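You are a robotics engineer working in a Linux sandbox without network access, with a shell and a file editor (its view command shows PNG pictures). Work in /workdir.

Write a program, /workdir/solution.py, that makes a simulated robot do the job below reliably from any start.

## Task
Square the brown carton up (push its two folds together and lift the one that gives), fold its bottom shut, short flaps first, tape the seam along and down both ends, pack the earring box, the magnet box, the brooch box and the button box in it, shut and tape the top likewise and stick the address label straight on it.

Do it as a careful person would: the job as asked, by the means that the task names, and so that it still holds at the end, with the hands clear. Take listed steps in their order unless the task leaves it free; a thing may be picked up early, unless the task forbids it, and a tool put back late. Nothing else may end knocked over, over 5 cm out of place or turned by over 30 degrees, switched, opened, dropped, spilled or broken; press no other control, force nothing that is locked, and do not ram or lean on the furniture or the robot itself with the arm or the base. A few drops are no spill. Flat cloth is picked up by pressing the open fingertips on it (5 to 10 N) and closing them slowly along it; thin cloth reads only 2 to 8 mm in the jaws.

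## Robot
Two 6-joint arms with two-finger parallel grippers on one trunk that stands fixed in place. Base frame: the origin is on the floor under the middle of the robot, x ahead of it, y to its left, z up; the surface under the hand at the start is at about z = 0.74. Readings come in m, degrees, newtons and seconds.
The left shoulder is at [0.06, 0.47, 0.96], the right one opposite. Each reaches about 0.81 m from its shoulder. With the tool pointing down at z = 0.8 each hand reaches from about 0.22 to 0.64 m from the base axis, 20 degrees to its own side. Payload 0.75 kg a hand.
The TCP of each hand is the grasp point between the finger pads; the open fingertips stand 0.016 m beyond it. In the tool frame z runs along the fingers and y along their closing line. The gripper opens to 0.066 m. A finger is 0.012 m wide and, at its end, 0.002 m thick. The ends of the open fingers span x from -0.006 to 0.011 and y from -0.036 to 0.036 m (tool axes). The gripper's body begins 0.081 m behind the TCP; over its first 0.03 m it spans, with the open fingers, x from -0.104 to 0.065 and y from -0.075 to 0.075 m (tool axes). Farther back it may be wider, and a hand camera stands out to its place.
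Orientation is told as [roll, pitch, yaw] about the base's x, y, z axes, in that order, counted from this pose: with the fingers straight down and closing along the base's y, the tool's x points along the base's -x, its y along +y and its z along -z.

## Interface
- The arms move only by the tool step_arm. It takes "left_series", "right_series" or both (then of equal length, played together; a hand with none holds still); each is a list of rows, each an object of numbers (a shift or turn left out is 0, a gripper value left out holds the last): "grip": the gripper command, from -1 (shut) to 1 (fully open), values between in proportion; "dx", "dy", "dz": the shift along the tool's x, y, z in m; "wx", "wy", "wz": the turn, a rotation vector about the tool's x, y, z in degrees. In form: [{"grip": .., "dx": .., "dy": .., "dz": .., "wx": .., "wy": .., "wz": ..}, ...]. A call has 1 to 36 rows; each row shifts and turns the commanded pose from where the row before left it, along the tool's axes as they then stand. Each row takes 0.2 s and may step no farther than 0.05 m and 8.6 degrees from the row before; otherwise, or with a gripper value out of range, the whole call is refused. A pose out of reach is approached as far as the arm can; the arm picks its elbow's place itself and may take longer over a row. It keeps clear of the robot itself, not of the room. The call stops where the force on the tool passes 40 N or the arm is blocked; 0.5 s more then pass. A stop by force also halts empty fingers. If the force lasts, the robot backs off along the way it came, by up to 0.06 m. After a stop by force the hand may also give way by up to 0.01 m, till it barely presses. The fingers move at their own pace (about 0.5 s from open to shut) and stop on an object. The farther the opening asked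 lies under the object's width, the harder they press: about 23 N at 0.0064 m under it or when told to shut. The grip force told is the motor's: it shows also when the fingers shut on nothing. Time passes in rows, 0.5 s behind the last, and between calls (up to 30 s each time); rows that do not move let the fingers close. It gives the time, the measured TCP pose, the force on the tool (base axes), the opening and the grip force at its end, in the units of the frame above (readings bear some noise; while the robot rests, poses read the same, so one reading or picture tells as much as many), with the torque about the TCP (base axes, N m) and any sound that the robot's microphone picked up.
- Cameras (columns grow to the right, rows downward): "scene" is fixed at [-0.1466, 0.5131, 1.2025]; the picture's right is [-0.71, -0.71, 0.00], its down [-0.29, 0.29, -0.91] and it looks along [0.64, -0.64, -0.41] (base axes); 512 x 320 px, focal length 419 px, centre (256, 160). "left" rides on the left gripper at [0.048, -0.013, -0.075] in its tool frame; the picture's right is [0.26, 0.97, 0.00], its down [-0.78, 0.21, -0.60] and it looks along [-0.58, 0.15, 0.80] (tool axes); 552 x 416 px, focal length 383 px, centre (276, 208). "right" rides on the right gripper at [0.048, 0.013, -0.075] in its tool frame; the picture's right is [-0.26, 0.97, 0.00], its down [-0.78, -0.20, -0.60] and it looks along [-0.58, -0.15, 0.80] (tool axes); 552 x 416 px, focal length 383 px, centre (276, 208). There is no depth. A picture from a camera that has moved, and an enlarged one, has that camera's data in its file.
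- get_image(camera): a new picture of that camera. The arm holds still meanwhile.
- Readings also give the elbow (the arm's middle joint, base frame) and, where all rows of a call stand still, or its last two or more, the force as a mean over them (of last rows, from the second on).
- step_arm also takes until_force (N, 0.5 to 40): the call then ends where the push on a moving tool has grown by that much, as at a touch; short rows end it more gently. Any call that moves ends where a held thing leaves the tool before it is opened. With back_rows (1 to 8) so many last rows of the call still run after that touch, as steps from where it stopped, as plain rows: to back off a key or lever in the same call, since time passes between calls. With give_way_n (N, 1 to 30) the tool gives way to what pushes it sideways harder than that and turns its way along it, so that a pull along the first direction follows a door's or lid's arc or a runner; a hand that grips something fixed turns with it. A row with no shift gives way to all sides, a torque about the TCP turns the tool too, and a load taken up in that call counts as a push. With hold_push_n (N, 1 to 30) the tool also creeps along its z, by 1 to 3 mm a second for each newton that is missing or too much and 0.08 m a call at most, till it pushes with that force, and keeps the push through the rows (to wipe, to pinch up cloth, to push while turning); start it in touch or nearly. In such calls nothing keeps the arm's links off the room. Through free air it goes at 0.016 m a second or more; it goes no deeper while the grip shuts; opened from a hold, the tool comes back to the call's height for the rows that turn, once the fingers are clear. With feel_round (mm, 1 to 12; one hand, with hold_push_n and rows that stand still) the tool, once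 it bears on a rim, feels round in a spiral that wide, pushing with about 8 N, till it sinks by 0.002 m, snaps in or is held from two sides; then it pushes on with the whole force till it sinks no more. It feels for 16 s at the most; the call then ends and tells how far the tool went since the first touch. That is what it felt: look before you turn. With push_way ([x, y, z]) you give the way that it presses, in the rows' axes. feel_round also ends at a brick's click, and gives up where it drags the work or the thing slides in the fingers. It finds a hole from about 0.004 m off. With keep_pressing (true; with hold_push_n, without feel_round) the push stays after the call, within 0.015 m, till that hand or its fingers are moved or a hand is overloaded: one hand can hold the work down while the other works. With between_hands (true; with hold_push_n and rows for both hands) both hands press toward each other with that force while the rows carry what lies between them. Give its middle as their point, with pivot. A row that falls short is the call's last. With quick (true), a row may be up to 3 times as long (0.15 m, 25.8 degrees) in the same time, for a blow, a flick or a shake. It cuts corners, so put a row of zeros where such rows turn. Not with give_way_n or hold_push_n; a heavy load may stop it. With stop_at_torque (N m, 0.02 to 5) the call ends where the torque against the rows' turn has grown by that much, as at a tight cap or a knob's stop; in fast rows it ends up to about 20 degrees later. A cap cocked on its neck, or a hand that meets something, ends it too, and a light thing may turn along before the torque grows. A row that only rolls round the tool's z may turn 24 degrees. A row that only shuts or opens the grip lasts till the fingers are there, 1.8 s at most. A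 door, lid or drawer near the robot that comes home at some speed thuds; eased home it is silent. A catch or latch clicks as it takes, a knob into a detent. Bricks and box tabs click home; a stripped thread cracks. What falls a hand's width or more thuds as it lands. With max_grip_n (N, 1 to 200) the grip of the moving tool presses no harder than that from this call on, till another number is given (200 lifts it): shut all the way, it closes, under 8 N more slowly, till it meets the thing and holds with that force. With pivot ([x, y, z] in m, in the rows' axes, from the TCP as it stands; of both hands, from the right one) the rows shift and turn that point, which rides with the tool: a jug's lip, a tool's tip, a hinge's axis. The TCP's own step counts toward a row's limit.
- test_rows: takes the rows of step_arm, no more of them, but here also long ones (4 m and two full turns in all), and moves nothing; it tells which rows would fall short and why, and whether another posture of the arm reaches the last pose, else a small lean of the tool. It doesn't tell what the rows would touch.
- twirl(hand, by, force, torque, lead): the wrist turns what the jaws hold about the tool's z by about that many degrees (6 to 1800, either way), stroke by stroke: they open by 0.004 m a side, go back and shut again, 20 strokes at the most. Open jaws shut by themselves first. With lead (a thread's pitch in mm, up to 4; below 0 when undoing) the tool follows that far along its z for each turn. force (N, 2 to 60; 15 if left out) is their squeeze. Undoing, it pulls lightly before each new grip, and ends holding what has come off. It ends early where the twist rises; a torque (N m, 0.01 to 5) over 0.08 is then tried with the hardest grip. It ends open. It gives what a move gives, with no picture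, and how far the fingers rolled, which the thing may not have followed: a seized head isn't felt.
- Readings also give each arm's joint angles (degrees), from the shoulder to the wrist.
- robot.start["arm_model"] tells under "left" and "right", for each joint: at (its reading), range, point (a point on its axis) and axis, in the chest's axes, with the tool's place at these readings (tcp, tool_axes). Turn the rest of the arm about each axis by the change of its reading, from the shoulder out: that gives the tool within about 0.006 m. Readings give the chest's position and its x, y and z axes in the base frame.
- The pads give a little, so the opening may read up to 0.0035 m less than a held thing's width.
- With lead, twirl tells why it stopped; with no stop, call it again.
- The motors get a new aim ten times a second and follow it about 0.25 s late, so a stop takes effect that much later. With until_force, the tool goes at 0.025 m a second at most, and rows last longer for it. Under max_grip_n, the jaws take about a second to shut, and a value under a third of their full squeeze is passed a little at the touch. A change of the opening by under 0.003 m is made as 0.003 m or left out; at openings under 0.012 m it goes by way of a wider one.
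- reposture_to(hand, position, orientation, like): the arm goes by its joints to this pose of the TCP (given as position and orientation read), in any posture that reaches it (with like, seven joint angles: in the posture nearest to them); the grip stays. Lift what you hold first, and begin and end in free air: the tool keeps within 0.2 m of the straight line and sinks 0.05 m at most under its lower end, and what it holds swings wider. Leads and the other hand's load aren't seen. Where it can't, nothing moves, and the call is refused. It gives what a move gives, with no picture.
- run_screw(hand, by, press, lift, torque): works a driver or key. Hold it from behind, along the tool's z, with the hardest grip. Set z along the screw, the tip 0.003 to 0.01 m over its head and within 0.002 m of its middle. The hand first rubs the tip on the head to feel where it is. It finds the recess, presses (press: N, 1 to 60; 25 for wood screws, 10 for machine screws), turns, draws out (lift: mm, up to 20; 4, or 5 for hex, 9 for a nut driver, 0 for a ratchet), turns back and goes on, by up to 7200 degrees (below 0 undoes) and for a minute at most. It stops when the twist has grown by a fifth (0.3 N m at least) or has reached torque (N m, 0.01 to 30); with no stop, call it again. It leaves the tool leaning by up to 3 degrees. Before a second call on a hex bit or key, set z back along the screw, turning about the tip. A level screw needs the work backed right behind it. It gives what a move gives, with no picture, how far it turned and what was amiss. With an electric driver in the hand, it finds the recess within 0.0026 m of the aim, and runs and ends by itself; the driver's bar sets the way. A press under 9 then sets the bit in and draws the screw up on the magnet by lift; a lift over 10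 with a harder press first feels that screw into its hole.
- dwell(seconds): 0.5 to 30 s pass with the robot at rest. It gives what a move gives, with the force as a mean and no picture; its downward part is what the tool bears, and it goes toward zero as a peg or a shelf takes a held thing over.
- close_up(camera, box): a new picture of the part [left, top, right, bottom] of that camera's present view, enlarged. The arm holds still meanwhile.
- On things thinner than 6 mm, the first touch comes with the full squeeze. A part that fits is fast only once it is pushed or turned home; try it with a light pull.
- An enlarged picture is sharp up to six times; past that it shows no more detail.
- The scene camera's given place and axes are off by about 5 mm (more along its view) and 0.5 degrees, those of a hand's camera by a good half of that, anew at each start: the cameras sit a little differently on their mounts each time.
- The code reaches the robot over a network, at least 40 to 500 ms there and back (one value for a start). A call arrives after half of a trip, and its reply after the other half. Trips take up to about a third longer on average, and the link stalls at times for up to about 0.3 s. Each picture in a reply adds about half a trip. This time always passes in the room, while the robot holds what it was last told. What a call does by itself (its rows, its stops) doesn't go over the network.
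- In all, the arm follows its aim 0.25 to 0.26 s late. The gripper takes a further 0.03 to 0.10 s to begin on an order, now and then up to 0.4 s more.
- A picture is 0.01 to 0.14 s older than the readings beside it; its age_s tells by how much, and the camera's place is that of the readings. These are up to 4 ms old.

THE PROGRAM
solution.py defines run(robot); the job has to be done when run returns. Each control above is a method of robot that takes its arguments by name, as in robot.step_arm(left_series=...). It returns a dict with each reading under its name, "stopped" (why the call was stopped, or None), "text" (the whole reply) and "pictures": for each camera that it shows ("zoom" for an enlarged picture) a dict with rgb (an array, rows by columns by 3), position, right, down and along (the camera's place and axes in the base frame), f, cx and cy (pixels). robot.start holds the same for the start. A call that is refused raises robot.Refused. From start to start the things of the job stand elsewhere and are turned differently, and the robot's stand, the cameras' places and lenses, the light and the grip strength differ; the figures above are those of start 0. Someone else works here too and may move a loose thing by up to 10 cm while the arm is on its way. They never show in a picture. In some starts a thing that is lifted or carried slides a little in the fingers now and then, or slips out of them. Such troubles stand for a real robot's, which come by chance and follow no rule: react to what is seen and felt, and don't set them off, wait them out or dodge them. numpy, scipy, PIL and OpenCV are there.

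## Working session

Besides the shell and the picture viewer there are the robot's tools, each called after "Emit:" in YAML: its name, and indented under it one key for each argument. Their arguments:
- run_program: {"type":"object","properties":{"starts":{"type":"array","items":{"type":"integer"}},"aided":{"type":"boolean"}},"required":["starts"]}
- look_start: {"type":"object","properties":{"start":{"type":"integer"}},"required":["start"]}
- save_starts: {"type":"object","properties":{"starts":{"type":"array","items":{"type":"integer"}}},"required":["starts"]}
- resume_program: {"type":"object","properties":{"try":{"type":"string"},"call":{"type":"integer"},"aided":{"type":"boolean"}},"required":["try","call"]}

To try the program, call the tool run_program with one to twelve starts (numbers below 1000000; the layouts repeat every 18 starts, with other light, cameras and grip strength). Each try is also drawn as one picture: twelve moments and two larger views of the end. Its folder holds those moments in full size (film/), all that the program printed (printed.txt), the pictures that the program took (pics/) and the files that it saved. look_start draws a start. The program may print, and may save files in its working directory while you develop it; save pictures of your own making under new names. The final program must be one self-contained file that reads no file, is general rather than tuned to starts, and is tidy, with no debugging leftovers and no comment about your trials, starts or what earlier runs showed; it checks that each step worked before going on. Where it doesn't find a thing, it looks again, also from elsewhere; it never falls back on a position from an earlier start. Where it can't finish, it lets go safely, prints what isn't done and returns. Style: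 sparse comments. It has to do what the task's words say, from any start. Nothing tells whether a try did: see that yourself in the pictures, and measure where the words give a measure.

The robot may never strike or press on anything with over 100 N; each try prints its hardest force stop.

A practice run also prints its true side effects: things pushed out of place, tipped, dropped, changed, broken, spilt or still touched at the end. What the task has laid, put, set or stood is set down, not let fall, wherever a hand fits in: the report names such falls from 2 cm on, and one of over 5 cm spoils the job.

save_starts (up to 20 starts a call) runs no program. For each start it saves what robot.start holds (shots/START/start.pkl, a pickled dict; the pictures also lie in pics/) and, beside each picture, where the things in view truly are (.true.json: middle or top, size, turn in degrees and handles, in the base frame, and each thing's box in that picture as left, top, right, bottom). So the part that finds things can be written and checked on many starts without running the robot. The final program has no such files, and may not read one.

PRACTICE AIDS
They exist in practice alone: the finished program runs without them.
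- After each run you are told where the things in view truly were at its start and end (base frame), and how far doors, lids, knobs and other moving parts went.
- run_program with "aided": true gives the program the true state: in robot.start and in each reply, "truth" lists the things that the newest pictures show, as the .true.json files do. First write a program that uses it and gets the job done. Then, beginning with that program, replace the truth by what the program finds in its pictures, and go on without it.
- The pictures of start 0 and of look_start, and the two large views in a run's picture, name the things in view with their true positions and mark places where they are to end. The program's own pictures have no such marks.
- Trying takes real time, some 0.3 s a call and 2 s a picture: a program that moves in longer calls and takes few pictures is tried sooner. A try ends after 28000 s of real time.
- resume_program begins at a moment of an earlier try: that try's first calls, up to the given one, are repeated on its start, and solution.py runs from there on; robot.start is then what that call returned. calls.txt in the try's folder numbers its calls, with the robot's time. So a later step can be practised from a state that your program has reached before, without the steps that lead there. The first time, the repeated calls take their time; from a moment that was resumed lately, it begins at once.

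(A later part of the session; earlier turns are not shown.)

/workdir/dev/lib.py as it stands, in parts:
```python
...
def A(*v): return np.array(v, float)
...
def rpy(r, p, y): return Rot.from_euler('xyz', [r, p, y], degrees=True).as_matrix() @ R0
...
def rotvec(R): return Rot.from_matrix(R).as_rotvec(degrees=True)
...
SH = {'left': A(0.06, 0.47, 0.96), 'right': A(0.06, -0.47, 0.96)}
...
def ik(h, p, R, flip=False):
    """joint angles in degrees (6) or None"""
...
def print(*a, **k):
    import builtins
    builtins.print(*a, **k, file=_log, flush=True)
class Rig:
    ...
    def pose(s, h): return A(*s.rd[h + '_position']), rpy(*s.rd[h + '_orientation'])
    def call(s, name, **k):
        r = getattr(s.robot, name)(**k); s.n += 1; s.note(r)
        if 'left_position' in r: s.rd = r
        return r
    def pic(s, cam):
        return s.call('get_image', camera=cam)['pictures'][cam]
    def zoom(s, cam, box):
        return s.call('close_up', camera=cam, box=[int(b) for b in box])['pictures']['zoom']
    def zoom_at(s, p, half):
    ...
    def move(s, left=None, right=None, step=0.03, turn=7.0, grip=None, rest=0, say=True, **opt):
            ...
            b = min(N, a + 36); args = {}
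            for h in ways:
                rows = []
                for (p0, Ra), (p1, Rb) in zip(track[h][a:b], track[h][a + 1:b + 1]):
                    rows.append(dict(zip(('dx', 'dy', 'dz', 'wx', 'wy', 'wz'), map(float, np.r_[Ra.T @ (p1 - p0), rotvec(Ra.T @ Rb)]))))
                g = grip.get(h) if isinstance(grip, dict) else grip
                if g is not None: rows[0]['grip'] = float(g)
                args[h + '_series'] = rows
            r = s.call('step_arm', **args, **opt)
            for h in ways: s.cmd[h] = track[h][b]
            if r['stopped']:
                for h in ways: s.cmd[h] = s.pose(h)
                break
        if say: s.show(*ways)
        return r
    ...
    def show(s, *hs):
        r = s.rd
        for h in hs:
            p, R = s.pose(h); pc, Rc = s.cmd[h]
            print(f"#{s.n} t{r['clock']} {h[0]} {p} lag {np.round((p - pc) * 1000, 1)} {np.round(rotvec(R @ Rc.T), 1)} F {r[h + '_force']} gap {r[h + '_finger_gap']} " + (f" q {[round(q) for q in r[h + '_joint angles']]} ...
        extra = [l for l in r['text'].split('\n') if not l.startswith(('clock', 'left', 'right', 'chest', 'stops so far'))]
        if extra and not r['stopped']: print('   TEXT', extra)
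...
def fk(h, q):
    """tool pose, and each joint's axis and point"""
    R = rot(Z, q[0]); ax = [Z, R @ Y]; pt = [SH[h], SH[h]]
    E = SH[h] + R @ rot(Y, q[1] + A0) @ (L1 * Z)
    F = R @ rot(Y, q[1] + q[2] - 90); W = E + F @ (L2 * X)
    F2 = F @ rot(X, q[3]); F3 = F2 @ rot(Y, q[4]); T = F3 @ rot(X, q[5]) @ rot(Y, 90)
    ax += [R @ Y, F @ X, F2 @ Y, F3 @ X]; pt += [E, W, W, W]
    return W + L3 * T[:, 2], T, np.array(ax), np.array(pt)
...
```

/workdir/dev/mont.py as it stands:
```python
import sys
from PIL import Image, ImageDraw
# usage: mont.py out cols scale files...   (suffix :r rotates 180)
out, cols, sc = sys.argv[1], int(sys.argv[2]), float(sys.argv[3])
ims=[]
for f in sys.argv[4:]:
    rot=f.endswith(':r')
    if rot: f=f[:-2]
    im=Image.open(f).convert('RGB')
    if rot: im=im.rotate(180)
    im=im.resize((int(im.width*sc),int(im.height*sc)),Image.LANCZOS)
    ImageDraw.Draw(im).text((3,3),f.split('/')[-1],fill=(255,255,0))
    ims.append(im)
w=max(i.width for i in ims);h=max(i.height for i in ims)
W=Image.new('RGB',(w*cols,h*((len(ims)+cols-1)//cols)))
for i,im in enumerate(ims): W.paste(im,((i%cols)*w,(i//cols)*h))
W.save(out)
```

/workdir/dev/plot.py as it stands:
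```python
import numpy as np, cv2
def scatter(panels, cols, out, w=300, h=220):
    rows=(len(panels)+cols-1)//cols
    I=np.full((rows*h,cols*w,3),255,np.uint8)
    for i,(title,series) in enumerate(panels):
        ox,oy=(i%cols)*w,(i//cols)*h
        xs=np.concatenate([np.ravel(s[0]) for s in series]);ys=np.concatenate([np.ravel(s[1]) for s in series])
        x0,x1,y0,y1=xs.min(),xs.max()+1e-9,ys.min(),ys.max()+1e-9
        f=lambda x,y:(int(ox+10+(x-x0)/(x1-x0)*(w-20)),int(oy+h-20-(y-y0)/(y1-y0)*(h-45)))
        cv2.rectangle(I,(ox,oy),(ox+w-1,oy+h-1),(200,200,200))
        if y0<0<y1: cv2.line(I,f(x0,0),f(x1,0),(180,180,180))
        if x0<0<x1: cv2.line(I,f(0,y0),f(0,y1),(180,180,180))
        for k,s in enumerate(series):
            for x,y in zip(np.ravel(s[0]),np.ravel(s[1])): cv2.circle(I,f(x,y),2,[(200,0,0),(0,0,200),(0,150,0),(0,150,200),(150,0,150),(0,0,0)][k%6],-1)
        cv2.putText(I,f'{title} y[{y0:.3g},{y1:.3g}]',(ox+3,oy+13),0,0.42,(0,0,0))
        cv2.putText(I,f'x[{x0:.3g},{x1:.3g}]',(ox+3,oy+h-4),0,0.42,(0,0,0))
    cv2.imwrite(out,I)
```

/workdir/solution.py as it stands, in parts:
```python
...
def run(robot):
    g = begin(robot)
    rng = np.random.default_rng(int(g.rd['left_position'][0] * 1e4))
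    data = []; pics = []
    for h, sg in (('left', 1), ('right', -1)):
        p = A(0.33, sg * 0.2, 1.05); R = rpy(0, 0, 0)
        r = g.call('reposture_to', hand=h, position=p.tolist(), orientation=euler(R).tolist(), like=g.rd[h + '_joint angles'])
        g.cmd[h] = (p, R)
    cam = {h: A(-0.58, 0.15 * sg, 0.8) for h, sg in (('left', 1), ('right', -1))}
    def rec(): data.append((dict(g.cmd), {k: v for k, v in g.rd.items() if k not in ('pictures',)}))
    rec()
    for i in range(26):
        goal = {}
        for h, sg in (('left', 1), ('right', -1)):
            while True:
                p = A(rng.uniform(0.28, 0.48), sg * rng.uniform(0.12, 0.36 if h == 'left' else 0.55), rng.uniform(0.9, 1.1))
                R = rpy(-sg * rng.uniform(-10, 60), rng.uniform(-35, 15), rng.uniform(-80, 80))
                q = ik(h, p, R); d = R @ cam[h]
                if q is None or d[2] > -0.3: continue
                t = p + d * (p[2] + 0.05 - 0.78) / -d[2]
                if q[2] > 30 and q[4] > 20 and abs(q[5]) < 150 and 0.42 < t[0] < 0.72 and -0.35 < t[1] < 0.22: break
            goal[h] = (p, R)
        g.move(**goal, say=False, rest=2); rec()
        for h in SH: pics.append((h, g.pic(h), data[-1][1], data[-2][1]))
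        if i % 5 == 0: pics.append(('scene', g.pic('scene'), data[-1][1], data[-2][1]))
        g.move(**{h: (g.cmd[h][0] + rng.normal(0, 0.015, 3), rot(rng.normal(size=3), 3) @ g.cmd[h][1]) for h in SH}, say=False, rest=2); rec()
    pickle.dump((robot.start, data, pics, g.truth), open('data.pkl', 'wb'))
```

```bash
cd /workdir; cat > dev/ba1.py <<'EOF'
import sys; sys.path.insert(0,'/workdir/dev')
from lib import *
from builtins import print
from scipy.optimize import least_squares
from plot import scatter
PP=[]
for run in ['009_start7','009_start12']:
    R,P,Rs,Ps,Xs,cnt,meta=pickle.load(open(f'/workdir/tmp/ba_{run}.pkl','rb'))
    keep=[i for i in range(len(R)) if cnt[i]>=35]
    items=[]
    for i in keep:
        h,rd,rp=meta[i]; p=A(*rd[h+'_position']);Rt=rpy(*rd[h+'_orientation']);q=ik(h,p,Rt); q0=ik(h,A(*rp[h+'_position']),rpy(*rp[h+'_orientation']))
        _,_,ax,pt=fk(h,q); tq=lambda j,P_: np.cross(P_-pt[j],-Z)@ax[j]
        cg=p-0.11*Rt[:,2]-0.015*Rt[:,0]
        G=A(0,0.4*tq(1,pt[2])+0.6*tq(1,pt[3])+0.7*tq(1,cg),0.4*tq(2,pt[3])+0.7*tq(2,cg),0.7*tq(3,cg),0.7*tq(4,cg),0.7*tq(5,cg))
        Jc=np.concatenate([np.cross(ax,Ps[i]-pt),ax],1).T
        Jm=np.block([[Rs[i],np.zeros((3,3))],[np.zeros((3,3)),Rs[i]]])
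        d=Ps[i]-A(0.4,0,0.9); Jg=np.block([[np.eye(3),np.cross(np.eye(3),d).T,d[:,None]],[np.zeros((3,3)),np.eye(3),np.zeros((3,1))]])
        y=np.r_[P[i]-Ps[i],np.radians(rotvec(R[i]@Rs[i].T))]
        items.append((h,q,np.sign(q-q0),G,Jc,Jm,Jg,y))
    W=np.array([1/0.001]*3+[1/np.radians(0.2)]*3)
    def fit(feats,show=False):
        M=[];Yv=[]
        for h,q,s,G,Jc,Jm,Jg,y in items:
            fe=dict(off=np.ones(6),flex=G/A(1,0.6,0.2,0.05,0.05,0.01),play=np.tanh(G/A(1,0.02,0.02,0.01,0.01,0.003)),dirn=s,lin=(q-A(0,15,90,0,60,0))/57,sin=np.sin(np.radians(q)),cos=np.cos(np.radians(q)),sin2=np.sin(2*np.radians(q)),cos2=np.cos(2*np.radians(q)))
            B=np.concatenate([Jc*fe[k]*np.radians(1) for k in feats]+[Jm*np.r_[[0.001]*3,[np.radians(1)]*3]],1)
            Zr=0*B
            M.append(np.c_[(B if h=='left' else Zr),(Zr if h=='left' else B),Jg*0.01]*W[:,None]);Yv.append(y*W)
        M=np.concatenate(M);Yv=np.concatenate(Yv);k=B.shape[1]
        pr=np.r_[np.tile(np.r_[np.full(k-6,1/2.),[1/3.]*3,[1/0.3]*3],2),np.full(7,0.01)]
        x=np.linalg.solve(M.T@M+np.diag(pr**2),M.T@Yv);e=((Yv-M@x).reshape(-1,6)/W)
        print(run,feats,'rms mm',np.round(e[:,:3].std(0)*1000,2),'deg',np.round(np.degrees(e[:,3:].std(0)),2))
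        if show:
            for a in range(2): print(np.round(x[a*k:(a+1)*k].reshape(-1,6),2))
            print(np.round(x[-7:],2))
        return x,e,k
    x,e,k=fit(['off'],True)
    for a,hh in enumerate(SH):
        idx=[i for i,it in enumerate(items) if it[0]==hh]
        dq=np.array([np.degrees(np.linalg.solve(items[i][4],e[i]))+x[a*k:a*k+6] for i in idx])
        for j in range(6):
            s=np.array([items[i][2][j] for i in idx]);G=np.array([items[i][3][j] if j else items[i][1][0] for i in idx])
            PP.append((f'{hh} {j}',[(G[s>0],dq[s>0,j]),(G[s<0],dq[s<0,j])]))
    for f in (['flex'],['play'],['dirn'],['lin'],['sin','cos'],['flex','play'],['flex','play','dirn'],['flex','play','dirn','sin','cos']): fit(['off']+f,f==['flex','play','dirn'])
scatter(PP,6,'/workdir/tmp/m.png',250,180)
EOF
python3 dev/ba1.py
```

```text
009_start7 ['off'] rms mm [0.54 0.49 0.68] deg [0.1  0.11 0.07]
[[ 0.57 -0.98  0.21 -2.15  0.59  3.5 ]
 [ 1.8  -0.05 -5.5   0.18  0.05  0.12]]
[[-1.18 -0.61 -0.57  2.4   3.17  5.33]
 [-3.69 -0.91  0.44  0.1  -0.08  0.12]]
[ 0.67  0.02 -0.53  0.14 -2.72  1.87 -1.34]
009_start7 ['off', 'flex'] rms mm [0.52 0.45 0.66] deg [0.08 0.11 0.06]
009_start7 ['off', 'play'] rms mm [0.51 0.47 0.67] deg [0.09 0.11 0.06]
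009_start7 ['off', 'dirn'] rms mm [0.52 0.48 0.66] deg [0.1  0.11 0.07]
009_start7 ['off', 'lin'] rms mm [0.55 0.47 0.59] deg [0.1  0.11 0.08]
009_start7 ['off', 'sin', 'cos'] rms mm [0.53 0.43 0.58] deg [0.1  0.11 0.08]
009_start7 ['off', 'flex', 'play'] rms mm [0.51 0.45 0.65] deg [0.08 0.11 0.06]
009_start7 ['off', 'flex', 'play', 'dirn'] rms mm [0.5  0.45 0.62] deg [0.08 0.11 0.06]
[[ 0.53 -0.47  0.06 -2.13  0.55  3.45]
 [ 0.    0.    0.09 -0.1   0.2  -0.17]
 [ 0.   -0.47  0.06  0.   -0.15  0.01]
 [-0.   -0.01 -0.02  0.03 -0.03 -0.01]
 [ 1.7   0.15 -5.81  0.18  0.06  0.13]]
[[-1.2  -0.41  0.05  2.49  3.15  5.31]
 [ 0.    0.17 -0.37  0.26  0.29  0.02]
 [ 0.   -0.41  0.05 -0.08 -0.17 -0.02]
 [ 0.03 -0.   -0.02  0.05 -0.04 -0.01]
 [-3.71 -1.2   0.73  0.12 -0.1   0.11]]
[ 0.71  0.02 -0.51  0.1  -2.77  1.91 -1.28]
009_start7 ['off', 'flex', 'play', 'dirn', 'sin', 'cos'] rms mm [0.43 0.38 0.51] deg [0.09 0.1  0.07]
009_start12 ['off'] rms mm [0.86 0.73 1.08] deg [0.15 0.18 0.06]
[[ 0.25 -0.19 -0.32 -0.76  0.01 -1.43]
 [-0.   -0.23 -1.35  0.06  0.04 -0.01]]
[[-0.84 -0.24 -0.01  2.46 -0.52  3.09]
 [ 3.09 -3.35 -6.23 -0.49 -0.25 -0.13]]
[ 0.3   0.01 -0.64  0.17 -0.83  1.03  0.3 ]
009_start12 ['off', 'flex'] rms mm [0.83 0.72 1.07] deg [0.14 0.17 0.06]
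009_start12 ['off', 'play'] rms mm [0.85 0.73 1.08] deg [0.15 0.17 0.05]
009_start12 ['off', 'dirn'] rms mm [0.85 0.73 1.01] deg [0.15 0.17 0.07]
009_start12 ['off', 'lin'] rms mm [0.86 0.72 1.08] deg [0.14 0.17 0.06]
009_start12 ['off', 'sin', 'cos'] rms mm [0.88 0.71 1.07] deg [0.14 0.16 0.06]
009_start12 ['off', 'flex', 'play'] rms mm [0.83 0.71 1.06] deg [0.14 0.16 0.06]
009_start12 ['off', 'flex', 'play', 'dirn'] rms mm [0.82 0.72 1.01] deg [0.15 0.14 0.07]
[[ 0.34 -0.19 -0.02 -0.75  0.04 -1.37]
 [ 0.    0.09 -0.18 -0.07 -0.08 -0.06]
 [ 0.   -0.19 -0.02  0.06  0.01  0.04]
 [-0.01 -0.02 -0.01 -0.02 -0.01  0.  ]
 [-0.05 -0.16 -1.6   0.03  0.06  0.01]]
[[-0.78 -0.14  0.18  2.32 -0.5   3.08]
 [ 0.   -0.01 -0.29 -0.05 -0.38 -0.57]
 [ 0.   -0.14  0.18 -0.28  0.07  0.44]
 [ 0.06  0.02  0.08  0.13  0.03  0.07]
 [ 2.85 -2.93 -6.06 -0.5  -0.38 -0.23]]
[ 0.24 -0.05 -0.73  0.16 -0.61  0.98  0.25]
009_start12 ['off', 'flex', 'play', 'dirn', 'sin', 'cos'] rms mm [0.8  0.73 0.99] deg [0.14 0.12 0.07]
```

```bash
cd /workdir; mkdir -p src
cat > src/10_core.py <<'EOF'
"""Erects a flat carton, tapes its bottom, packs four boxes, tapes its top and labels it."""
import cv2
import numpy as np
from scipy import ndimage, sparse
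from scipy.optimize import least_squares
from scipy.sparse.linalg import spsolve
from scipy.spatial.transform import Rotation

X, Y, Z = np.eye(3)
TABLE = 0.74
HANDS = ('left', 'right')
DOWN = np.diag([-1.0, 1.0, -1.0])


class Trouble(Exception):
    pass


def vec(*v):
    return np.array(v, float)


def unit(v):
    return np.asarray(v, float) / np.linalg.norm(v)


def norm(v):
    return float(np.linalg.norm(v))


def wrap(deg, period=360.0):
    return (deg + period / 2) % period - period / 2


def turn(rv):
    """Rotation matrix of a rotation vector in degrees."""
    return cv2.Rodrigues(np.radians(np.asarray(rv, float)))[0]


def rotvec(R):
    return Rotation.from_matrix(R).as_rotvec(degrees=True)


def rpy(roll, pitch, yaw):
    return turn(Z * yaw) @ turn(Y * pitch) @ turn(X * roll) @ DOWN


def heading(v):
    return float(np.degrees(np.arctan2(v[1], v[0])))


def axes(z, y):
    """Tool axes with the fingers along z, closing along y."""
    z = unit(z)
    y = unit(np.asarray(y, float) - z * np.dot(y, z))
    return np.stack([np.cross(y, z), y, z], 1)


class Pose:
    def __init__(self, p, R=None):
        self.p = np.array(p, float)
        self.R = np.eye(3) if R is None else np.array(R, float)

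    def __matmul__(self, other):
        if isinstance(other, Pose):
            return Pose(self.p + self.R @ other.p, self.R @ other.R)
        return np.asarray(other) @ self.R.T + self.p

    def __add__(self, shift):
        return Pose(self.p + shift, self.R)

    @property
    def inv(self):
        return Pose(-self.R.T @ self.p, self.R.T)

    def about(self, point, rv):
        R = turn(rv)
        return Pose(point + R @ (self.p - point), R @ self.R)

    def toward(self, other, share):
        return Pose(self.p + (other.p - self.p) * share, self.R @ turn(rotvec(self.R.T @ other.R) * share))

    def apart(self, other):
        return norm(other.p - self.p), norm(rotvec(self.R.T @ other.R))


class Camera:
    """A picture and the place it was taken from."""

    def __init__(self, picture):
        self.rgb = np.ascontiguousarray(picture['rgb'])
        R = np.stack([picture[k] for k in ('right', 'down', 'along')], 1)
        self.pose = Pose(picture['position'], Rotation.from_matrix(R).as_matrix())
        self.f = float(picture['f'])
        self.centre = vec(picture['cx'], picture['cy']) - 0.5
        self.size = vec(self.rgb.shape[1], self.rgb.shape[0])
        self.clear = np.ones(self.rgb.shape[:2], bool)

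    def project(self, points):
        d = (np.asarray(points) - self.pose.p) @ self.pose.R
        return self.centre + self.f * d[..., :2] / np.maximum(d[..., 2:], 1e-3)

    def rays(self, pixels):
        d = (np.asarray(pixels, float) - self.centre) / self.f
        return np.concatenate([d, np.ones_like(d[..., :1])], -1) @ self.pose.R.T

    def hit(self, pixels, level, normal=Z):
        r = self.rays(pixels)
        return self.pose.p + r * ((level - self.pose.p @ normal) / (r @ normal))[..., None]


class Arm:
    """Kinematics of one arm, its calibration and the state of its command."""
    UPPER, FORE, HAND, CRANK = 0.3059, 0.3, 0.2, 11.31
    LOW = vec(-170, -100, 6, -170, -101, -171)
    HIGH = vec(170, 67, 174, 170, 122, 171)
    FRICTION = vec(0.13, 0.82, 0.36, 0.13, 0.16, 0.2)
    SAG = vec(0, 1.55, 2.0, 10.0, 4.5, 0)

    def __init__(self, name, model):
        self.name = name
        self.side = 1 if name == 'left' else -1
        self.shoulder = vec(*model['point'][1]) + vec(0, 0, 0.96)
        self.signs = vec(-self.side, 1, 1, -self.side, 1, -self.side)
        self.offset = np.zeros(6)
        self.mount = Pose(np.zeros(3))
        self.bias = np.zeros(6)
        self.drift = np.zeros(6)
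        self.command = self.goal = self.q = self.read = self.read_q = None
        self.gap = 0.066

    def chain(self, q):
        """Tool pose, joint axes and a point on each axis."""
        R = turn(Z * q[0])
        elbow = self.shoulder + R @ turn(Y * (q[1] + self.CRANK)) @ (self.UPPER * Z)
        fore = R @ turn(Y * (q[1] + q[2] - 90))
        wrist = elbow + self.FORE * fore[:, 0]
        rolled = fore @ turn(X * q[3])
        bent = rolled @ turn(Y * q[4])
        tool = bent @ turn(X * q[5]) @ turn(Y * 90)
        directions = np.array([Z, R[:, 1], R[:, 1], fore[:, 0], rolled[:, 1], bent[:, 0]])
        points = np.array([self.shoulder, self.shoulder, elbow, wrist, wrist, wrist])
        return Pose(wrist + self.HAND * tool[:, 2], tool), directions, points

    def forward(self, q):
        return self.chain(q)[0]

    def inverse(self, pose, near):
        w = pose.p - self.HAND * pose.R[:, 2] - self.shoulder
        a, b = self.UPPER, self.FORE
        d = min(norm(w), a + b - 1e-6)
        lift = np.degrees(np.arctan2(w[2], np.hypot(w[0], w[1])) + np.arccos((a * a + d * d - b * b) / (2 * a * d)))
        slope = lift - 180 + np.degrees(np.arccos((a * a + b * b - d * d) / (2 * a * b)))
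        q = vec(heading(w), 90 - lift - self.CRANK, lift + self.CRANK - slope, 0, 0, 0)
        M = (turn(Z * q[0]) @ turn(Y * -slope)).T @ pose.R @ turn(Y * -90)
        wrist = np.degrees([np.arctan2(M[1, 0], -M[2, 0]), np.arccos(np.clip(M[0, 0], -1, 1)), np.arctan2(M[0, 1], M[0, 2])])
        options = [near[3:] + wrap(v - near[3:]) for v in (wrist, vec(wrist[0] + 180, -wrist[1], wrist[2] + 180))]
        q[3:] = min(options, key=lambda v: norm(v - near[3:]))
        return q

    def margin(self, q):
        """Degrees left before a joint limit or the stretched elbow."""
        r = q - self.offset
        return float(min((r - self.LOW).min(), (self.HIGH - r).min(), q[2] - self.CRANK - 12))

    def motor_aim(self, q, drift):
        """The pose to command so that the sagging, sticking joints arrive at q."""
        tool, directions, points = self.chain(q)
        lever = lambda j, p: np.cross(p - points[j], -Z) @ directions[j]
        hand = tool.p - 0.11 * tool.R[:, 2]
        load = vec(0, 0.4 * lever(1, points[2]) + 0.6 * lever(1, points[3]), 0.4 * lever(2, points[3]), 0, 0, 0)
        load += [0.7 * lever(j, hand) for j in range(6)]
        return self.forward(q - self.offset - self.SAG * load + self.FRICTION * drift + self.bias)

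    def take(self, reading):
        self.read = Pose(reading[self.name + '_position'], rpy(*reading[self.name + '_orientation']))
        near = np.delete(reading[self.name + '_joint angles'], 2) * self.signs
        self.read_q = self.inverse(self.read, near)
        self.gap = reading[self.name + '_finger_gap']
        self.force = vec(*reading[self.name + '_force'])

    @property
    def now(self):
        return self.forward(self.read_q + self.offset)

    def rebase(self):
        self.q = self.read_q + self.offset
        self.goal = self.forward(self.q)

    def true_camera(self, pose, read_q):
        return self.forward(read_q + self.offset) @ self.forward(read_q).inv @ pose @ self.mount


class Rig:
    """Both arms and the cameras, in calibrated coordinates."""

    def __init__(self, robot):
        self.robot = robot
        self.arms = {h: Arm(h, robot.start['arm_model'][h]) for h in HANDS}
        self.left, self.right = self.arms['left'], self.arms['right']
        self.scene = Camera(robot.start['pictures']['scene'])
        self.take(robot.start)
        for arm in self.arms.values():
            arm.rebase()
            arm.command = arm.read

    def take(self, reading):
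        self.reading = reading
        for arm in self.arms.values():
            arm.take(reading)

    def call(self, name, **arguments):
        reply = getattr(self.robot, name)(**arguments)
        if 'left_position' in reply:
            self.take(reply)
        return reply

    def look(self, name, box=None):
        if box is None:
            view = Camera(self.call('get_image', camera=name)['pictures'][name])
        else:
            view = Camera(self.call('close_up', camera=name, box=[int(b) for b in box])['pictures']['zoom'])
        view.name, view.told = name, view.pose
        if name == 'scene':
            view.pose = self.scene.pose
        else:
            arm = self.arms[name]
            view.read_q, view.gap = arm.read_q, arm.gap
            view.pose = arm.true_camera(view.told, view.read_q)
        return view

    def reposture(self, hand, q):
        """Goes by the joints, which also pins the commanded pose down."""
        arm = self.arms[hand]
        arm.drift = np.sign(q - arm.q)
        aim = arm.motor_aim(q, arm.drift)
        angles = Rotation.from_matrix(aim.R @ DOWN).as_euler('xyz', degrees=True)
        self.call('reposture_to', hand=hand, position=aim.p.tolist(), orientation=angles.tolist(),
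                  like=np.insert((q - arm.offset) * arm.signs, 2, 0).tolist())
        arm.command, arm.q, arm.goal = aim, q.copy(), arm.forward(q)

    def move(self, left=None, right=None, step=0.03, twist=7.0, **options):
        """Straight lines through the given poses; True unless the robot stopped short."""
        ways = {h: w if isinstance(w, list) else [w] for h, w in zip(HANDS, (left, right)) if w is not None}
        tracks = {h: [] for h in ways}
        at = {h: self.arms[h].goal for h in ways}
        q = {h: self.arms[h].q for h in ways}
        for leg in zip(*ways.values()):
            spans = np.array([at[h].apart(to) for h, to in zip(ways, leg)]).max(0)
            n = max(1, int(np.ceil(max(spans[0] / step, spans[1] / twist) - 1e-6)))
            for h, to in zip(ways, leg):
                for k in range(1, n + 1):
                    q[h] = self.arms[h].inverse(at[h].toward(to, k / n), q[h])
                    tracks[h].append(q[h])
                at[h] = to
        return self.play(tracks, **options)

    def swing(self, left=None, right=None, pace=6.5, **options):
        """Straight lines in joint space to the given joint angles."""
        ends = {h: q for h, q in zip(HANDS, (left, right)) if q is not None}
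        n = max(1, int(np.ceil(max(np.abs(q - self.arms[h].q).max() for h, q in ends.items()) / pace)))
        return self.play({h: list(np.linspace(self.arms[h].q, q, n + 1)[1:]) for h, q in ends.items()}, **options)

    def play(self, tracks, grip=None, rest=0, **options):
        grips = grip if isinstance(grip, dict) else {h: grip for h in tracks}
        steps = {}
        for h, track in tracks.items():
            arm = self.arms[h]
            q, drift, steps[h] = arm.q, arm.drift, []
            for to in track + track[-1:] * rest:
                if arm.margin(to) < min(-2.0, arm.margin(q) - 0.01):
                    raise Trouble(f'a place is out of reach of the {h} arm')
                drift = np.clip(drift + (to - q) / 0.12, -1, 1)
                steps[h].append((to, drift, arm.motor_aim(to, drift)))
                q = to
        rows = {h: [] for h in tracks}
        last = {h: self.arms[h].command for h in tracks}
        for group in zip(*steps.values()):
            spans = np.array([last[h].apart(s[2]) for h, s in zip(tracks, group)]).max(0)
            n = max(1, int(np.ceil(max(spans[0] / 0.048, spans[1] / 8.4))))
            for h, (q, drift, aim) in zip(tracks, group):
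                rows[h] += [(q, drift, last[h].toward(aim, k / n)) for k in range(1, n + 1)]
                last[h] = aim
        for first in range(0, len(next(iter(rows.values()))), 36):
            series = {}
            for h in tracks:
                arm, series[h + '_series'] = self.arms[h], []
                for q, drift, aim in rows[h][first:first + 36]:
                    d = arm.command.inv @ aim
                    row = dict(zip(('dx', 'dy', 'dz', 'wx', 'wy', 'wz'), np.r_[d.p, rotvec(d.R)].tolist()))
                    if grips.get(h) is not None:
                        row['grip'] = float(grips[h])
                    series[h + '_series'].append(row)
                    arm.command, arm.q, arm.drift = aim, q, drift
                arm.goal = arm.forward(arm.q)
            reply = self.call('step_arm', **series, **options)
            if reply['stopped']:
                for h in tracks:
                    arm = self.arms[h]
                    arm.command = arm.read
                    arm.rebase()
                return False
        return True

    def grip(self, hand, gap, rest=1, **options):
        value = np.clip(gap / 0.033 - 1, -1, 1)
        self.play({hand: [self.arms[hand].q]}, grip=value, rest=rest, **options)
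        return self.arms[hand].gap

    def settle(self, *hands, within=0.0015, tries=3):
        """Takes up what the joints still lack of the goal; for free air."""
        for _ in range(tries):
            late = [h for h in hands if self.arms[h].now.apart(self.arms[h].goal)[0] > within
                    or self.arms[h].now.apart(self.arms[h].goal)[1] > within * 500]
            if not late:
                break
            for h in late:
                arm = self.arms[h]
                error = np.clip(arm.q - arm.read_q - arm.offset, -2, 2)
                back = (error * arm.drift < 0) & (np.abs(error) > 0.15)
                arm.bias = np.clip(arm.bias + np.where(error * arm.drift > 0, 0.9, 0.6 * back) * error, -3, 3)
                arm.drift = np.where(back | (error * arm.drift > 0), np.sign(error), arm.drift)
            self.play({h: [self.arms[h].q] for h in late})
EOF
cat > src/20_calib.py <<'EOF'


# ---------------------------------------------------------------- calibration

def features(view):
    grey = cv2.cvtColor(view.rgb, cv2.COLOR_RGB2GRAY)
    grey = cv2.convertScaleAbs(grey, alpha=200.0 / max(np.percentile(grey, 98), 20))
    points, marks = cv2.SIFT_create(1500, contrastThreshold=0.012).detectAndCompute(grey, view.clear.astype(np.uint8))
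    if marks is None:
        return np.zeros((0, 2)), np.zeros((0, 128), np.float32)
    return np.array([k.pt for k in points]) - 0.25, np.sqrt(marks / (marks.sum(1, keepdims=True) + 1e-9))


def link_features(views, found, slack):
    """Tracks of features that look alike and whose rays meet within slack (radians)."""
    rays = [v.rays(f[0]) for v, f in zip(views, found)]
    rays = [r / np.linalg.norm(r, axis=1, keepdims=True) for r in rays]
    links = []
    for i, a in enumerate(views):
        for j, b in enumerate(views[:i]):
            base = b.pose.p - a.pose.p
            if min(len(rays[i]), len(rays[j])) < 2 or norm(base) < 0.01:
                continue
            cost = 2 - 2 * found[i][1] @ found[j][1].T
            planes = np.cross(base, rays[i])
            planes /= np.linalg.norm(planes, axis=1, keepdims=True)
            cost[np.abs(planes @ rays[j].T) > slack] = 4
            best = cost.argmin(1)
            two = np.partition(cost, 1, axis=1)
            own = np.arange(len(best))
            good = (two[:, 0] < 0.55 * np.minimum(two[:, 1], 0.45)) & (cost.argmin(0)[best] == own)
            own, best = own[good], best[good]
            if slack > 0.02:
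                if len(own) < 10:
                    continue
                flat = lambda v, px: (px - v.centre) / v.f
                kept = cv2.findEssentialMat(flat(a, found[i][0][own]), flat(b, found[j][0][best]), np.eye(3),
                                            cv2.RANSAC, 0.999, 1.2 / a.f)[1]
                if kept is None or kept.sum() < 10:
                    continue
                own, best = own[kept[:, 0] > 0], best[kept[:, 0] > 0]
            links += [((i, int(m)), (j, int(n))) for m, n in zip(own, best)]
    groups = {}
    for a, b in links:
        ga, gb = groups.setdefault(a, {a[0]: a[1]}), groups.setdefault(b, {b[0]: b[1]})
        if ga is not gb and not ga.keys() & gb.keys():
            ga.update(gb)
            groups.update({item: ga for item in gb.items()})
    points, sightings = [], []
    for group in {id(g): g for g in groups.values()}.values():
        across = [np.eye(3) - np.outer(rays[i][k], rays[i][k]) for i, k in group.items()]
        if np.linalg.eigvalsh(sum(across))[0] < 0.01:
            continue
        p = np.linalg.solve(sum(across), sum(Q @ views[i].pose.p for Q, i in zip(across, group)))
        if TABLE - 0.08 < p[2] < 1.1 and 0.2 < p[0] < 1.0:
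            sightings += [(i, len(points), *found[i][0][k]) for i, k in group.items()]
            points.append(p)
    return np.array(points), np.array(sightings)


def adjust(rig, views, points, sightings, blur):
    """Bundle adjustment of the joint offsets, the camera mounts and the scene camera."""
    which, point, pixels = sightings[:, 0].astype(int), sightings[:, 1].astype(int), sightings[:, 2:]
    focal = np.array([v.f for v in views])[which, None]
    centre = np.array([v.centre for v in views])[which]
    spread = np.r_[np.tile([1.0, 1.0, 1.0, 3.0, 3.0, 4.0] + [0.004] * 3 + [0.25] * 3, 2), [0.007] * 3, [0.5] * 3]
    scene_told = Camera(rig.robot.start['pictures']['scene']).pose

    def state():
        parts = [np.r_[a.offset, a.mount.p, rotvec(a.mount.R)] for a in rig.arms.values()]
        d = scene_told.inv @ rig.scene.pose
        return np.r_[parts[0], parts[1], d.p, rotvec(d.R)]

    def apply(x):
        for arm, v in zip(rig.arms.values(), x[:24].reshape(2, 12)):
            arm.offset, arm.mount = v[:6].copy(), Pose(v[6:9], turn(v[9:]))
        rig.scene.pose = scene_told @ Pose(x[24:27], turn(x[27:]))
        for v in views:
            v.pose = rig.scene.pose if v.name == 'scene' else rig.arms[v.name].true_camera(v.told, v.read_q)

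    x = state()
    for step in range(24):
        apply(x)
        moves = np.zeros((len(views), 6, 30))
        for v, m in zip(views, moves):
            first = {'left': 6, 'right': 18, 'scene': 24}[v.name]
            m[:3, first:first + 3], m[3:, first + 3:first + 6] = v.pose.R, np.radians(v.pose.R)
            if v.name != 'scene':
                arm = rig.arms[v.name]
                _, directions, pivots = arm.chain(v.read_q + arm.offset)
                m[:, first - 6:first] = np.radians(np.c_[np.cross(directions, v.pose.p - pivots), directions].T)
        R = np.array([v.pose.R for v in views])[which]
        d = points[point] - np.array([v.pose.p for v in views])[which]
        local = np.einsum('nji,nj->ni', R, d)
        depth = np.maximum(local[:, 2:], 0.02)
        error = centre + focal * local[:, :2] / depth - pixels
        miss = np.linalg.norm(error, axis=1)
        scale = max(0.6, blur * 0.75 ** step)
        weight = (local[:, 2] > 0.03) / (1 + (miss / scale / 2) ** 2) / scale
        lens = np.zeros((len(d), 2, 3))
        lens[:, 0, 0] = lens[:, 1, 1] = 1
        lens[:, :, 2] = -local[:, :2] / depth
        by_point = np.einsum('nij,nkj->nik', lens * (focal / depth * weight[:, None])[:, :, None], R)
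        by_rig = np.concatenate([-by_point, np.cross(by_point, d[:, None, :])], 2) @ moves[which]
        V = np.tile(np.eye(3) * 100.0, (len(points), 1, 1))
        W, g = np.zeros((len(points), 30, 3)), np.zeros((len(points), 3))
        r = error * weight[:, None]
        np.add.at(V, point, by_point.transpose(0, 2, 1) @ by_point)
        np.add.at(W, point, by_rig.transpose(0, 2, 1) @ by_point)
        np.add.at(g, point, np.einsum('nij,ni->nj', by_point, r))
        Vi = np.linalg.inv(V)
        J = by_rig.reshape(-1, 30)
        trust = 0.25
        H = trust * (J.T @ J - np.einsum('pik,pjk->ij', W @ Vi, W)) + np.diag(spread ** -2.0)
        b = trust * (J.T @ r.ravel() - np.einsum('pik,pk->i', W @ Vi, g)) + x / spread ** 2
        dx = -np.linalg.solve(H, b)
        points = points - np.einsum('pij,pj->pi', Vi, g + dx @ W)
        x = x + dx
    apply(x)
    return points, miss, np.linalg.inv(H)


def calibrate(rig, views):
    """Returns the landmarks, how many sightings agree per view, and the uncertainty."""
    found = [features(v) for v in views]
    for slack, blur in ((0.17, 25.0), (0.012, 3.0), (0.005, 1.0)):
        points, sightings = link_features(views, found, slack)
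        if len(points) < 30:
            raise Trouble('too little is seen to calibrate the arms')
        points, miss, covariance = adjust(rig, views, points, sightings, blur)
    good = sightings[miss < 1.2].astype(int)
    for arm in rig.arms.values():
        arm.rebase()
    return points[np.bincount(good[:, 1], minlength=len(points)) >= 3], np.bincount(good[:, 0], minlength=len(views)), covariance
EOF
cat > dev/tcal.py <<'EOF'
import pickle,sys,time
exec(open('/workdir/src/10_core.py').read()); exec(open('/workdir/src/20_calib.py').read())
np.set_printoptions(precision=2,suppress=True,linewidth=200)
class Rb: pass
for run in ['009_start7','009_start12']:
    st,D,pics,T=pickle.load(open(f'/workdir/runs/{run}/data.pkl','rb'))
    masks={}
    for h in HANDS:
        S=np.array([cv2.cvtColor(p[1]['rgb'],cv2.COLOR_RGB2GRAY) for p in pics if p[0]==h])
        m=(np.percentile(S,90,axis=0)<np.percentile(S,60)*0.6).astype(np.uint8)
        masks[h]=cv2.dilate(m,np.ones((11,11),np.uint8))==0
    def go(sel):
        rb=Rb();rb.start=st;rig=Rig(rb);views=[]
        for h,c,rd,_ in sel:
            v=Camera(c);v.name=h;v.told=v.pose
            if h!='scene':
                rig.take(rd);v.read_q=rig.arms[h].read_q;v.clear=masks[h]
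            views.append(v)
        t=time.time();pts,cnt,cov=calibrate(rig,views)
        z=pts[:,2];tz=z[np.abs(z-0.74)<0.006]
        print(len(sel),'t',round(time.time()-t,1),'pts',len(pts),'table',len(tz),np.round(np.median(tz),4),'cnt',cnt[:12])
        return rig
    H=[p for p in pics if p[0]!='scene'];S=[p for p in pics if p[0]=='scene'][:1]
    ref=go(S+H)
    for h in HANDS: print(h,ref.arms[h].offset,ref.arms[h].mount.p*1000,rotvec(ref.arms[h].mount.R))
    for sel in (H[:16],H[16:32],H[32:48],H[:24],H[24:48]):
        r=go(S+sel)
        for h in HANDS:
            a,b=ref.arms[h],r.arms[h];q=a.inverse(Pose([0.38,0,0.82],rpy(-30*a.side,0,0)),np.array([0,0,90,0,60,0.]))
            print('   ',h,(a.forward(q+a.offset).p-b.forward(q+b.offset).p)*1000,rotvec(a.forward(q+a.offset).R.T@b.forward(q+b.offset).R),end='')
        print()
EOF
python3 dev/tcal.py
```

```text
53 t 15.9 pts 972 table 95 0.7417 cnt [199 173  65 158 115 135  78  85 100 209 142 196]
left [ 0.69 -0.46  0.07 -2.24  0.62  3.33] [ 1.83 -0.56 -6.33] [0.19 0.03 0.06]
right [-1.05 -0.01 -0.77  2.39  2.88  5.7 ] [-3.1  -0.79  0.75] [ 0.16 -0.06  0.  ]
17 t 2.7 pts 319 table 32 0.7404 cnt [142 166  61 122  96 107  69  77 117 167 130 186]
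    left [ 0.31 -0.04  1.54] [-0.09  0.09 -0.05]    right [0.23 0.01 1.56] [0.11 0.09 0.  ]
17 t 2.5 pts 215 table 18 0.742 cnt [151 114  17 128  55  74  86 115  97 100 108 125]
    left [-0.25  0.49  0.73] [-0.03  0.08  0.02]    right [-0.57  0.11 -0.05] [-0.02 -0.02  0.02]
17 t 2.9 pts 344 table 24 0.7423 cnt [158 201 111 144 134 178  98  38  54 199 110  83]
    left [ 0.67  0.51 -1.23] [ 0.05 -0.    0.2 ]    right [ 0.19  0.64 -1.81] [-0.12 -0.09  0.05]
25 t 4.3 pts 449 table 39 0.7411 cnt [158 169  61 137 100 112  85  85 111 165 143 186]
    left [0.43 0.13 1.43] [-0.09  0.08 -0.03]    right [0.29 0.02 1.39] [0.1  0.08 0.03]
25 t 5.4 pts 505 table 44 0.7424 cnt [183  94 143 136  54 155 110 175 103 214 134 147]
    left [-0.22  0.15 -1.56] [ 0.09 -0.1   0.14]    right [-0.45  0.16 -1.05] [-0.06 -0.02  0.02]
53 t 43.2 pts 1642 table 137 0.7401 cnt [132 518 130 456 235 295 202 395 186 413 172 417]
left [ 0.25  0.21 -0.49 -0.6  -0.17 -1.45] [-0.19  0.34 -1.13] [ 0.19  0.08 -0.01]
right [-0.94 -0.07  0.06  2.39 -0.8   3.14] [ 0.83 -3.91 -5.31] [-0.43 -0.03 -0.01]
17 t 6.2 pts 544 table 39 0.7414 cnt [129 474 119 404 230 295 197 375 184 383 171 324]
    left [ 0.09 -0.94 -1.45] [ 0.04 -0.07 -0.1 ]    right [ 1.3  -1.47 -1.2 ] [-0.03  0.08 -0.23]
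17 t 5.6 pts 606 table 24 0.7415 cnt [125 162  72 360 140 365  63 229  72 411 195 493]
    left [-0.6  -0.48 -1.04] [ 0.06 -0.06 -0.15]    right [-0.47 -1.14 -0.7 ] [-0.06  0.09 -0.31]
17 t 5.0 pts 425 table 35 0.7401 cnt [ 99 231 113 249  81 256 103 357  66  87 134 352]
    left [ 0.24 -0.65 -0.45] [-0.03 -0.01  0.08]    right [ 0.42  0.61 -0.71] [-0.03 -0.08 -0.04]
25 t 10.7 pts 811 table 46 0.7409 cnt [139 490 131 430 219 305 196 404 193 414 167 377]
    left [ 0.07  0.09 -0.78] [ 0.06 -0.03 -0.02]    right [ 0.21 -0.54 -0.38] [-0.    0.05 -0.08]
25 t 11.3 pts 930 table 79 0.7399 cnt [124 452 205 541 274 533 241 558 144 241 117 291]
    left [-0.16 -0.46  1.15] [-0.09  0.05 -0.05]    right [0.21 0.07 0.8 ] [ 0.03 -0.02 -0.01]
```

```bash
cd /workdir; cat > dev/design.py <<'EOF'
import pickle
exec(open('/workdir/src/10_core.py').read())
np.set_printoptions(precision=2,suppress=True,linewidth=200)
st=pickle.load(open('/workdir/shots/0/start.pkl','rb'))
class Rb: start=st
rig=Rig(Rb)
rng=np.random.default_rng(1)
n=60
s=rng.uniform(0,1,n);pts=np.c_[0.6+0.19*s,rng.uniform(-0.38,0.0,n),0.75+0.25*s]
pts=np.r_[pts,np.c_[rng.uniform(0.3,0.6,25),rng.uniform(-0.05,0.3,25),rng.uniform(0.74,0.8,25)],np.c_[rng.uniform(0.3,0.6,10),rng.uniform(-0.5,0,10),np.full(10,0.745)]]
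mount={h:rig.arms[h].read.inv@Camera(st['pictures'][h]).pose for h in HANDS}
N=24+3*len(pts)
def info(h,q):
    a=rig.arms[h];T,ax,pv=a.chain(q);c=T@mount[h];l=c.inv@pts
    uv=383*l[:,:2]/l[:,2:]
    vis=(l[:,2]>0.1)&(np.abs(uv[:,0])<260)&(np.abs(uv[:,1])<200)&((np.abs(uv[:,0])<120)|(uv[:,1]<-60))
    m=np.zeros((6,24));f=0 if h=='left' else 12
    m[:3,f+6:f+9],m[3:,f+9:f+12]=c.R,np.radians(c.R);m[:,f:f+6]=np.radians(np.c_[np.cross(ax,c.p-pv),ax].T)
    J=[];K=[]
    for i in np.nonzero(vis)[0]:
        lens=np.c_[np.eye(2),-l[i,:2]/l[i,2]]*383/l[i,2];bp=lens@c.R.T;r=np.zeros((2,N));k=np.c_[-bp,np.cross(bp,pts[i]-c.p)]
        r[:,:24]=k@m;r[:,24+3*i:27+3*i]=bp;J.append(r);K.append(k)
    if len(J)<22: return None
    J=np.concatenate(J);K=np.concatenate(K)*np.r_[[0.0004]*3,[0.0012]*3]
    return J.T@np.linalg.solve(np.eye(len(J))*0.5+K@K.T,J)
C={h:[] for h in HANDS}
for h in HANDS:
    a=rig.arms[h];sg=a.side
    while len(C[h])<220:
        p=np.round(vec(rng.uniform(0.27,0.47),sg*rng.uniform(0.13,0.38 if h=='left' else 0.55),rng.uniform(0.93,1.12)),2);e=np.round(vec(-sg*rng.uniform(-15,65),rng.uniform(-40,20),rng.uniform(-90,90))/5)*5
        q=a.inverse(Pose(p,rpy(*e)),vec(0,0,90,0,60,0))
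        if a.margin(q)<12 or q[4]<20 or abs(q[5])>140 or abs(q[3])>100: continue
        I=info(h,q)
        if I is not None: C[h].append((p,e,q,I))
spread=np.r_[np.tile([1,1,1,3,3,4]+[0.004]*3+[0.25]*3,2),np.full(3*len(pts),0.1)]
H0=np.diag(spread**-2.0)
E=[]
for k,h in enumerate(HANDS):
    a=rig.arms[h]
    for p,e in (([0.38,0,0.82],(-30*a.side,0,0)),([0.38,0,1.0],(-90*a.side,0,0)),([0.45,0.3*a.side,0.78],(0,0,0))):
        T,ax,pv=a.chain(a.inverse(Pose(p,rpy(*e)),vec(0,0,90,0,60,0)));m=np.zeros((6,N));m[:,12*k:12*k+6]=np.radians(np.c_[np.cross(ax,T.p-pv),ax*0.1].T);E.append(m)
E=np.concatenate(E)
cost=lambda H:np.sqrt(np.trace(E@np.linalg.solve(H,E.T))/6)*1000
sel={h:list(rng.choice(220,9,replace=False)) for h in HANDS}
H=H0+sum(C[h][i][3] for h in HANDS for i in sel[h]);print(cost(H))
for rep in range(1):
  for k in range(9):
    for h in HANDS:
        H-=C[h][sel[h][k]][3]
        cand=[i for i in range(220) if i not in sel[h] or i==sel[h][k]]
        b=min(cand,key=lambda i:cost(H+C[h][i][3]));sel[h][k]=b;H+=C[h][b][3]
  print(cost(H))
import itertools
for h in HANDS:
    Q=np.array([C[h][i][2] for i in sel[h]]);D=np.abs(Q[:,None]-Q[None]).max(2);d0=np.abs(Q-vec(-45*rig.arms[h].side,10,80,0,90,-45*rig.arms[h].side)).max(1)
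    o=min(itertools.permutations(range(9)),key=lambda o:d0[o[0]]+D[o[:-1],o[1:]].sum())
    for k in o: c=C[h][sel[h][k]];print(h,c[0],c[1],np.round(c[2]).astype(int).tolist())
EOF
time python3 dev/design.py
```

```text
1.526197686713755
0.9347923134970606
left [0.29 0.13 1.07] [-45. -30.  15.] [-61, -18, 122, 22, 26, -78]
left [0.28 0.23 0.95] [ -5. -40. -20.] [-60, -20, 142, 44, 29, -71]
left [0.47 0.18 1.02] [-15.  -5. -45.] [-29, 29, 57, -16, 93, 16]
left [0.42 0.15 0.96] [-45.   0. -55.] [-27, 39, 61, -40, 102, 28]
left [0.46 0.31 1.01] [-60. -25. -45.] [-1, 31, 76, -54, 108, 58]
left [0.38 0.36 0.93] [-55.  20.  10.] [10, 11, 122, -57, 77, 19]
left [0.35 0.14 1.05] [-60.  15.  35.] [-39, -12, 125, -71, 22, -26]
left [0.31 0.17 0.94] [ 10. -35. -75.] [-47, -7, 130, -17, 22, 39]
left [0.32 0.34 0.94] [-45. -35.   0.] [4, -18, 152, -77, 49, 75]
right [ 0.43 -0.17  1.  ] [35. 20.  5.] [24, 25, 75, 39, 87, 20]
right [ 0.46 -0.36  1.09] [65. 20. -0.] [-9, 16, 86, 63, 102, 3]
right [ 0.33 -0.54  1.1 ] [ 20. -40.   5.] [-44, -27, 119, 44, 80, -61]
right [ 0.31 -0.49  1.  ] [ 20. -35.  40.] [-34, -16, 128, 38, 83, -90]
right [ 0.31 -0.28  1.  ] [ 50. -35. -15.] [24, -33, 151, 73, 23, -38]
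right [ 0.31 -0.13  1.  ] [ -0. -10.  80.] [51, 7, 93, 5, 71, -30]
right [ 0.38 -0.23  1.1 ] [-15.  10.  80.] [46, 7, 75, -18, 97, -38]
right [ 0.32 -0.14  1.12] [-15. -10.  15.] [60, 16, 59, -18, 108, 41]
right [ 0.28 -0.17  1.07] [ 50. -20. -40.] [67, -23, 126, -45, 38, 125]
real	0m10.533s
user	0m16.185s
sys	0m1.829s
```

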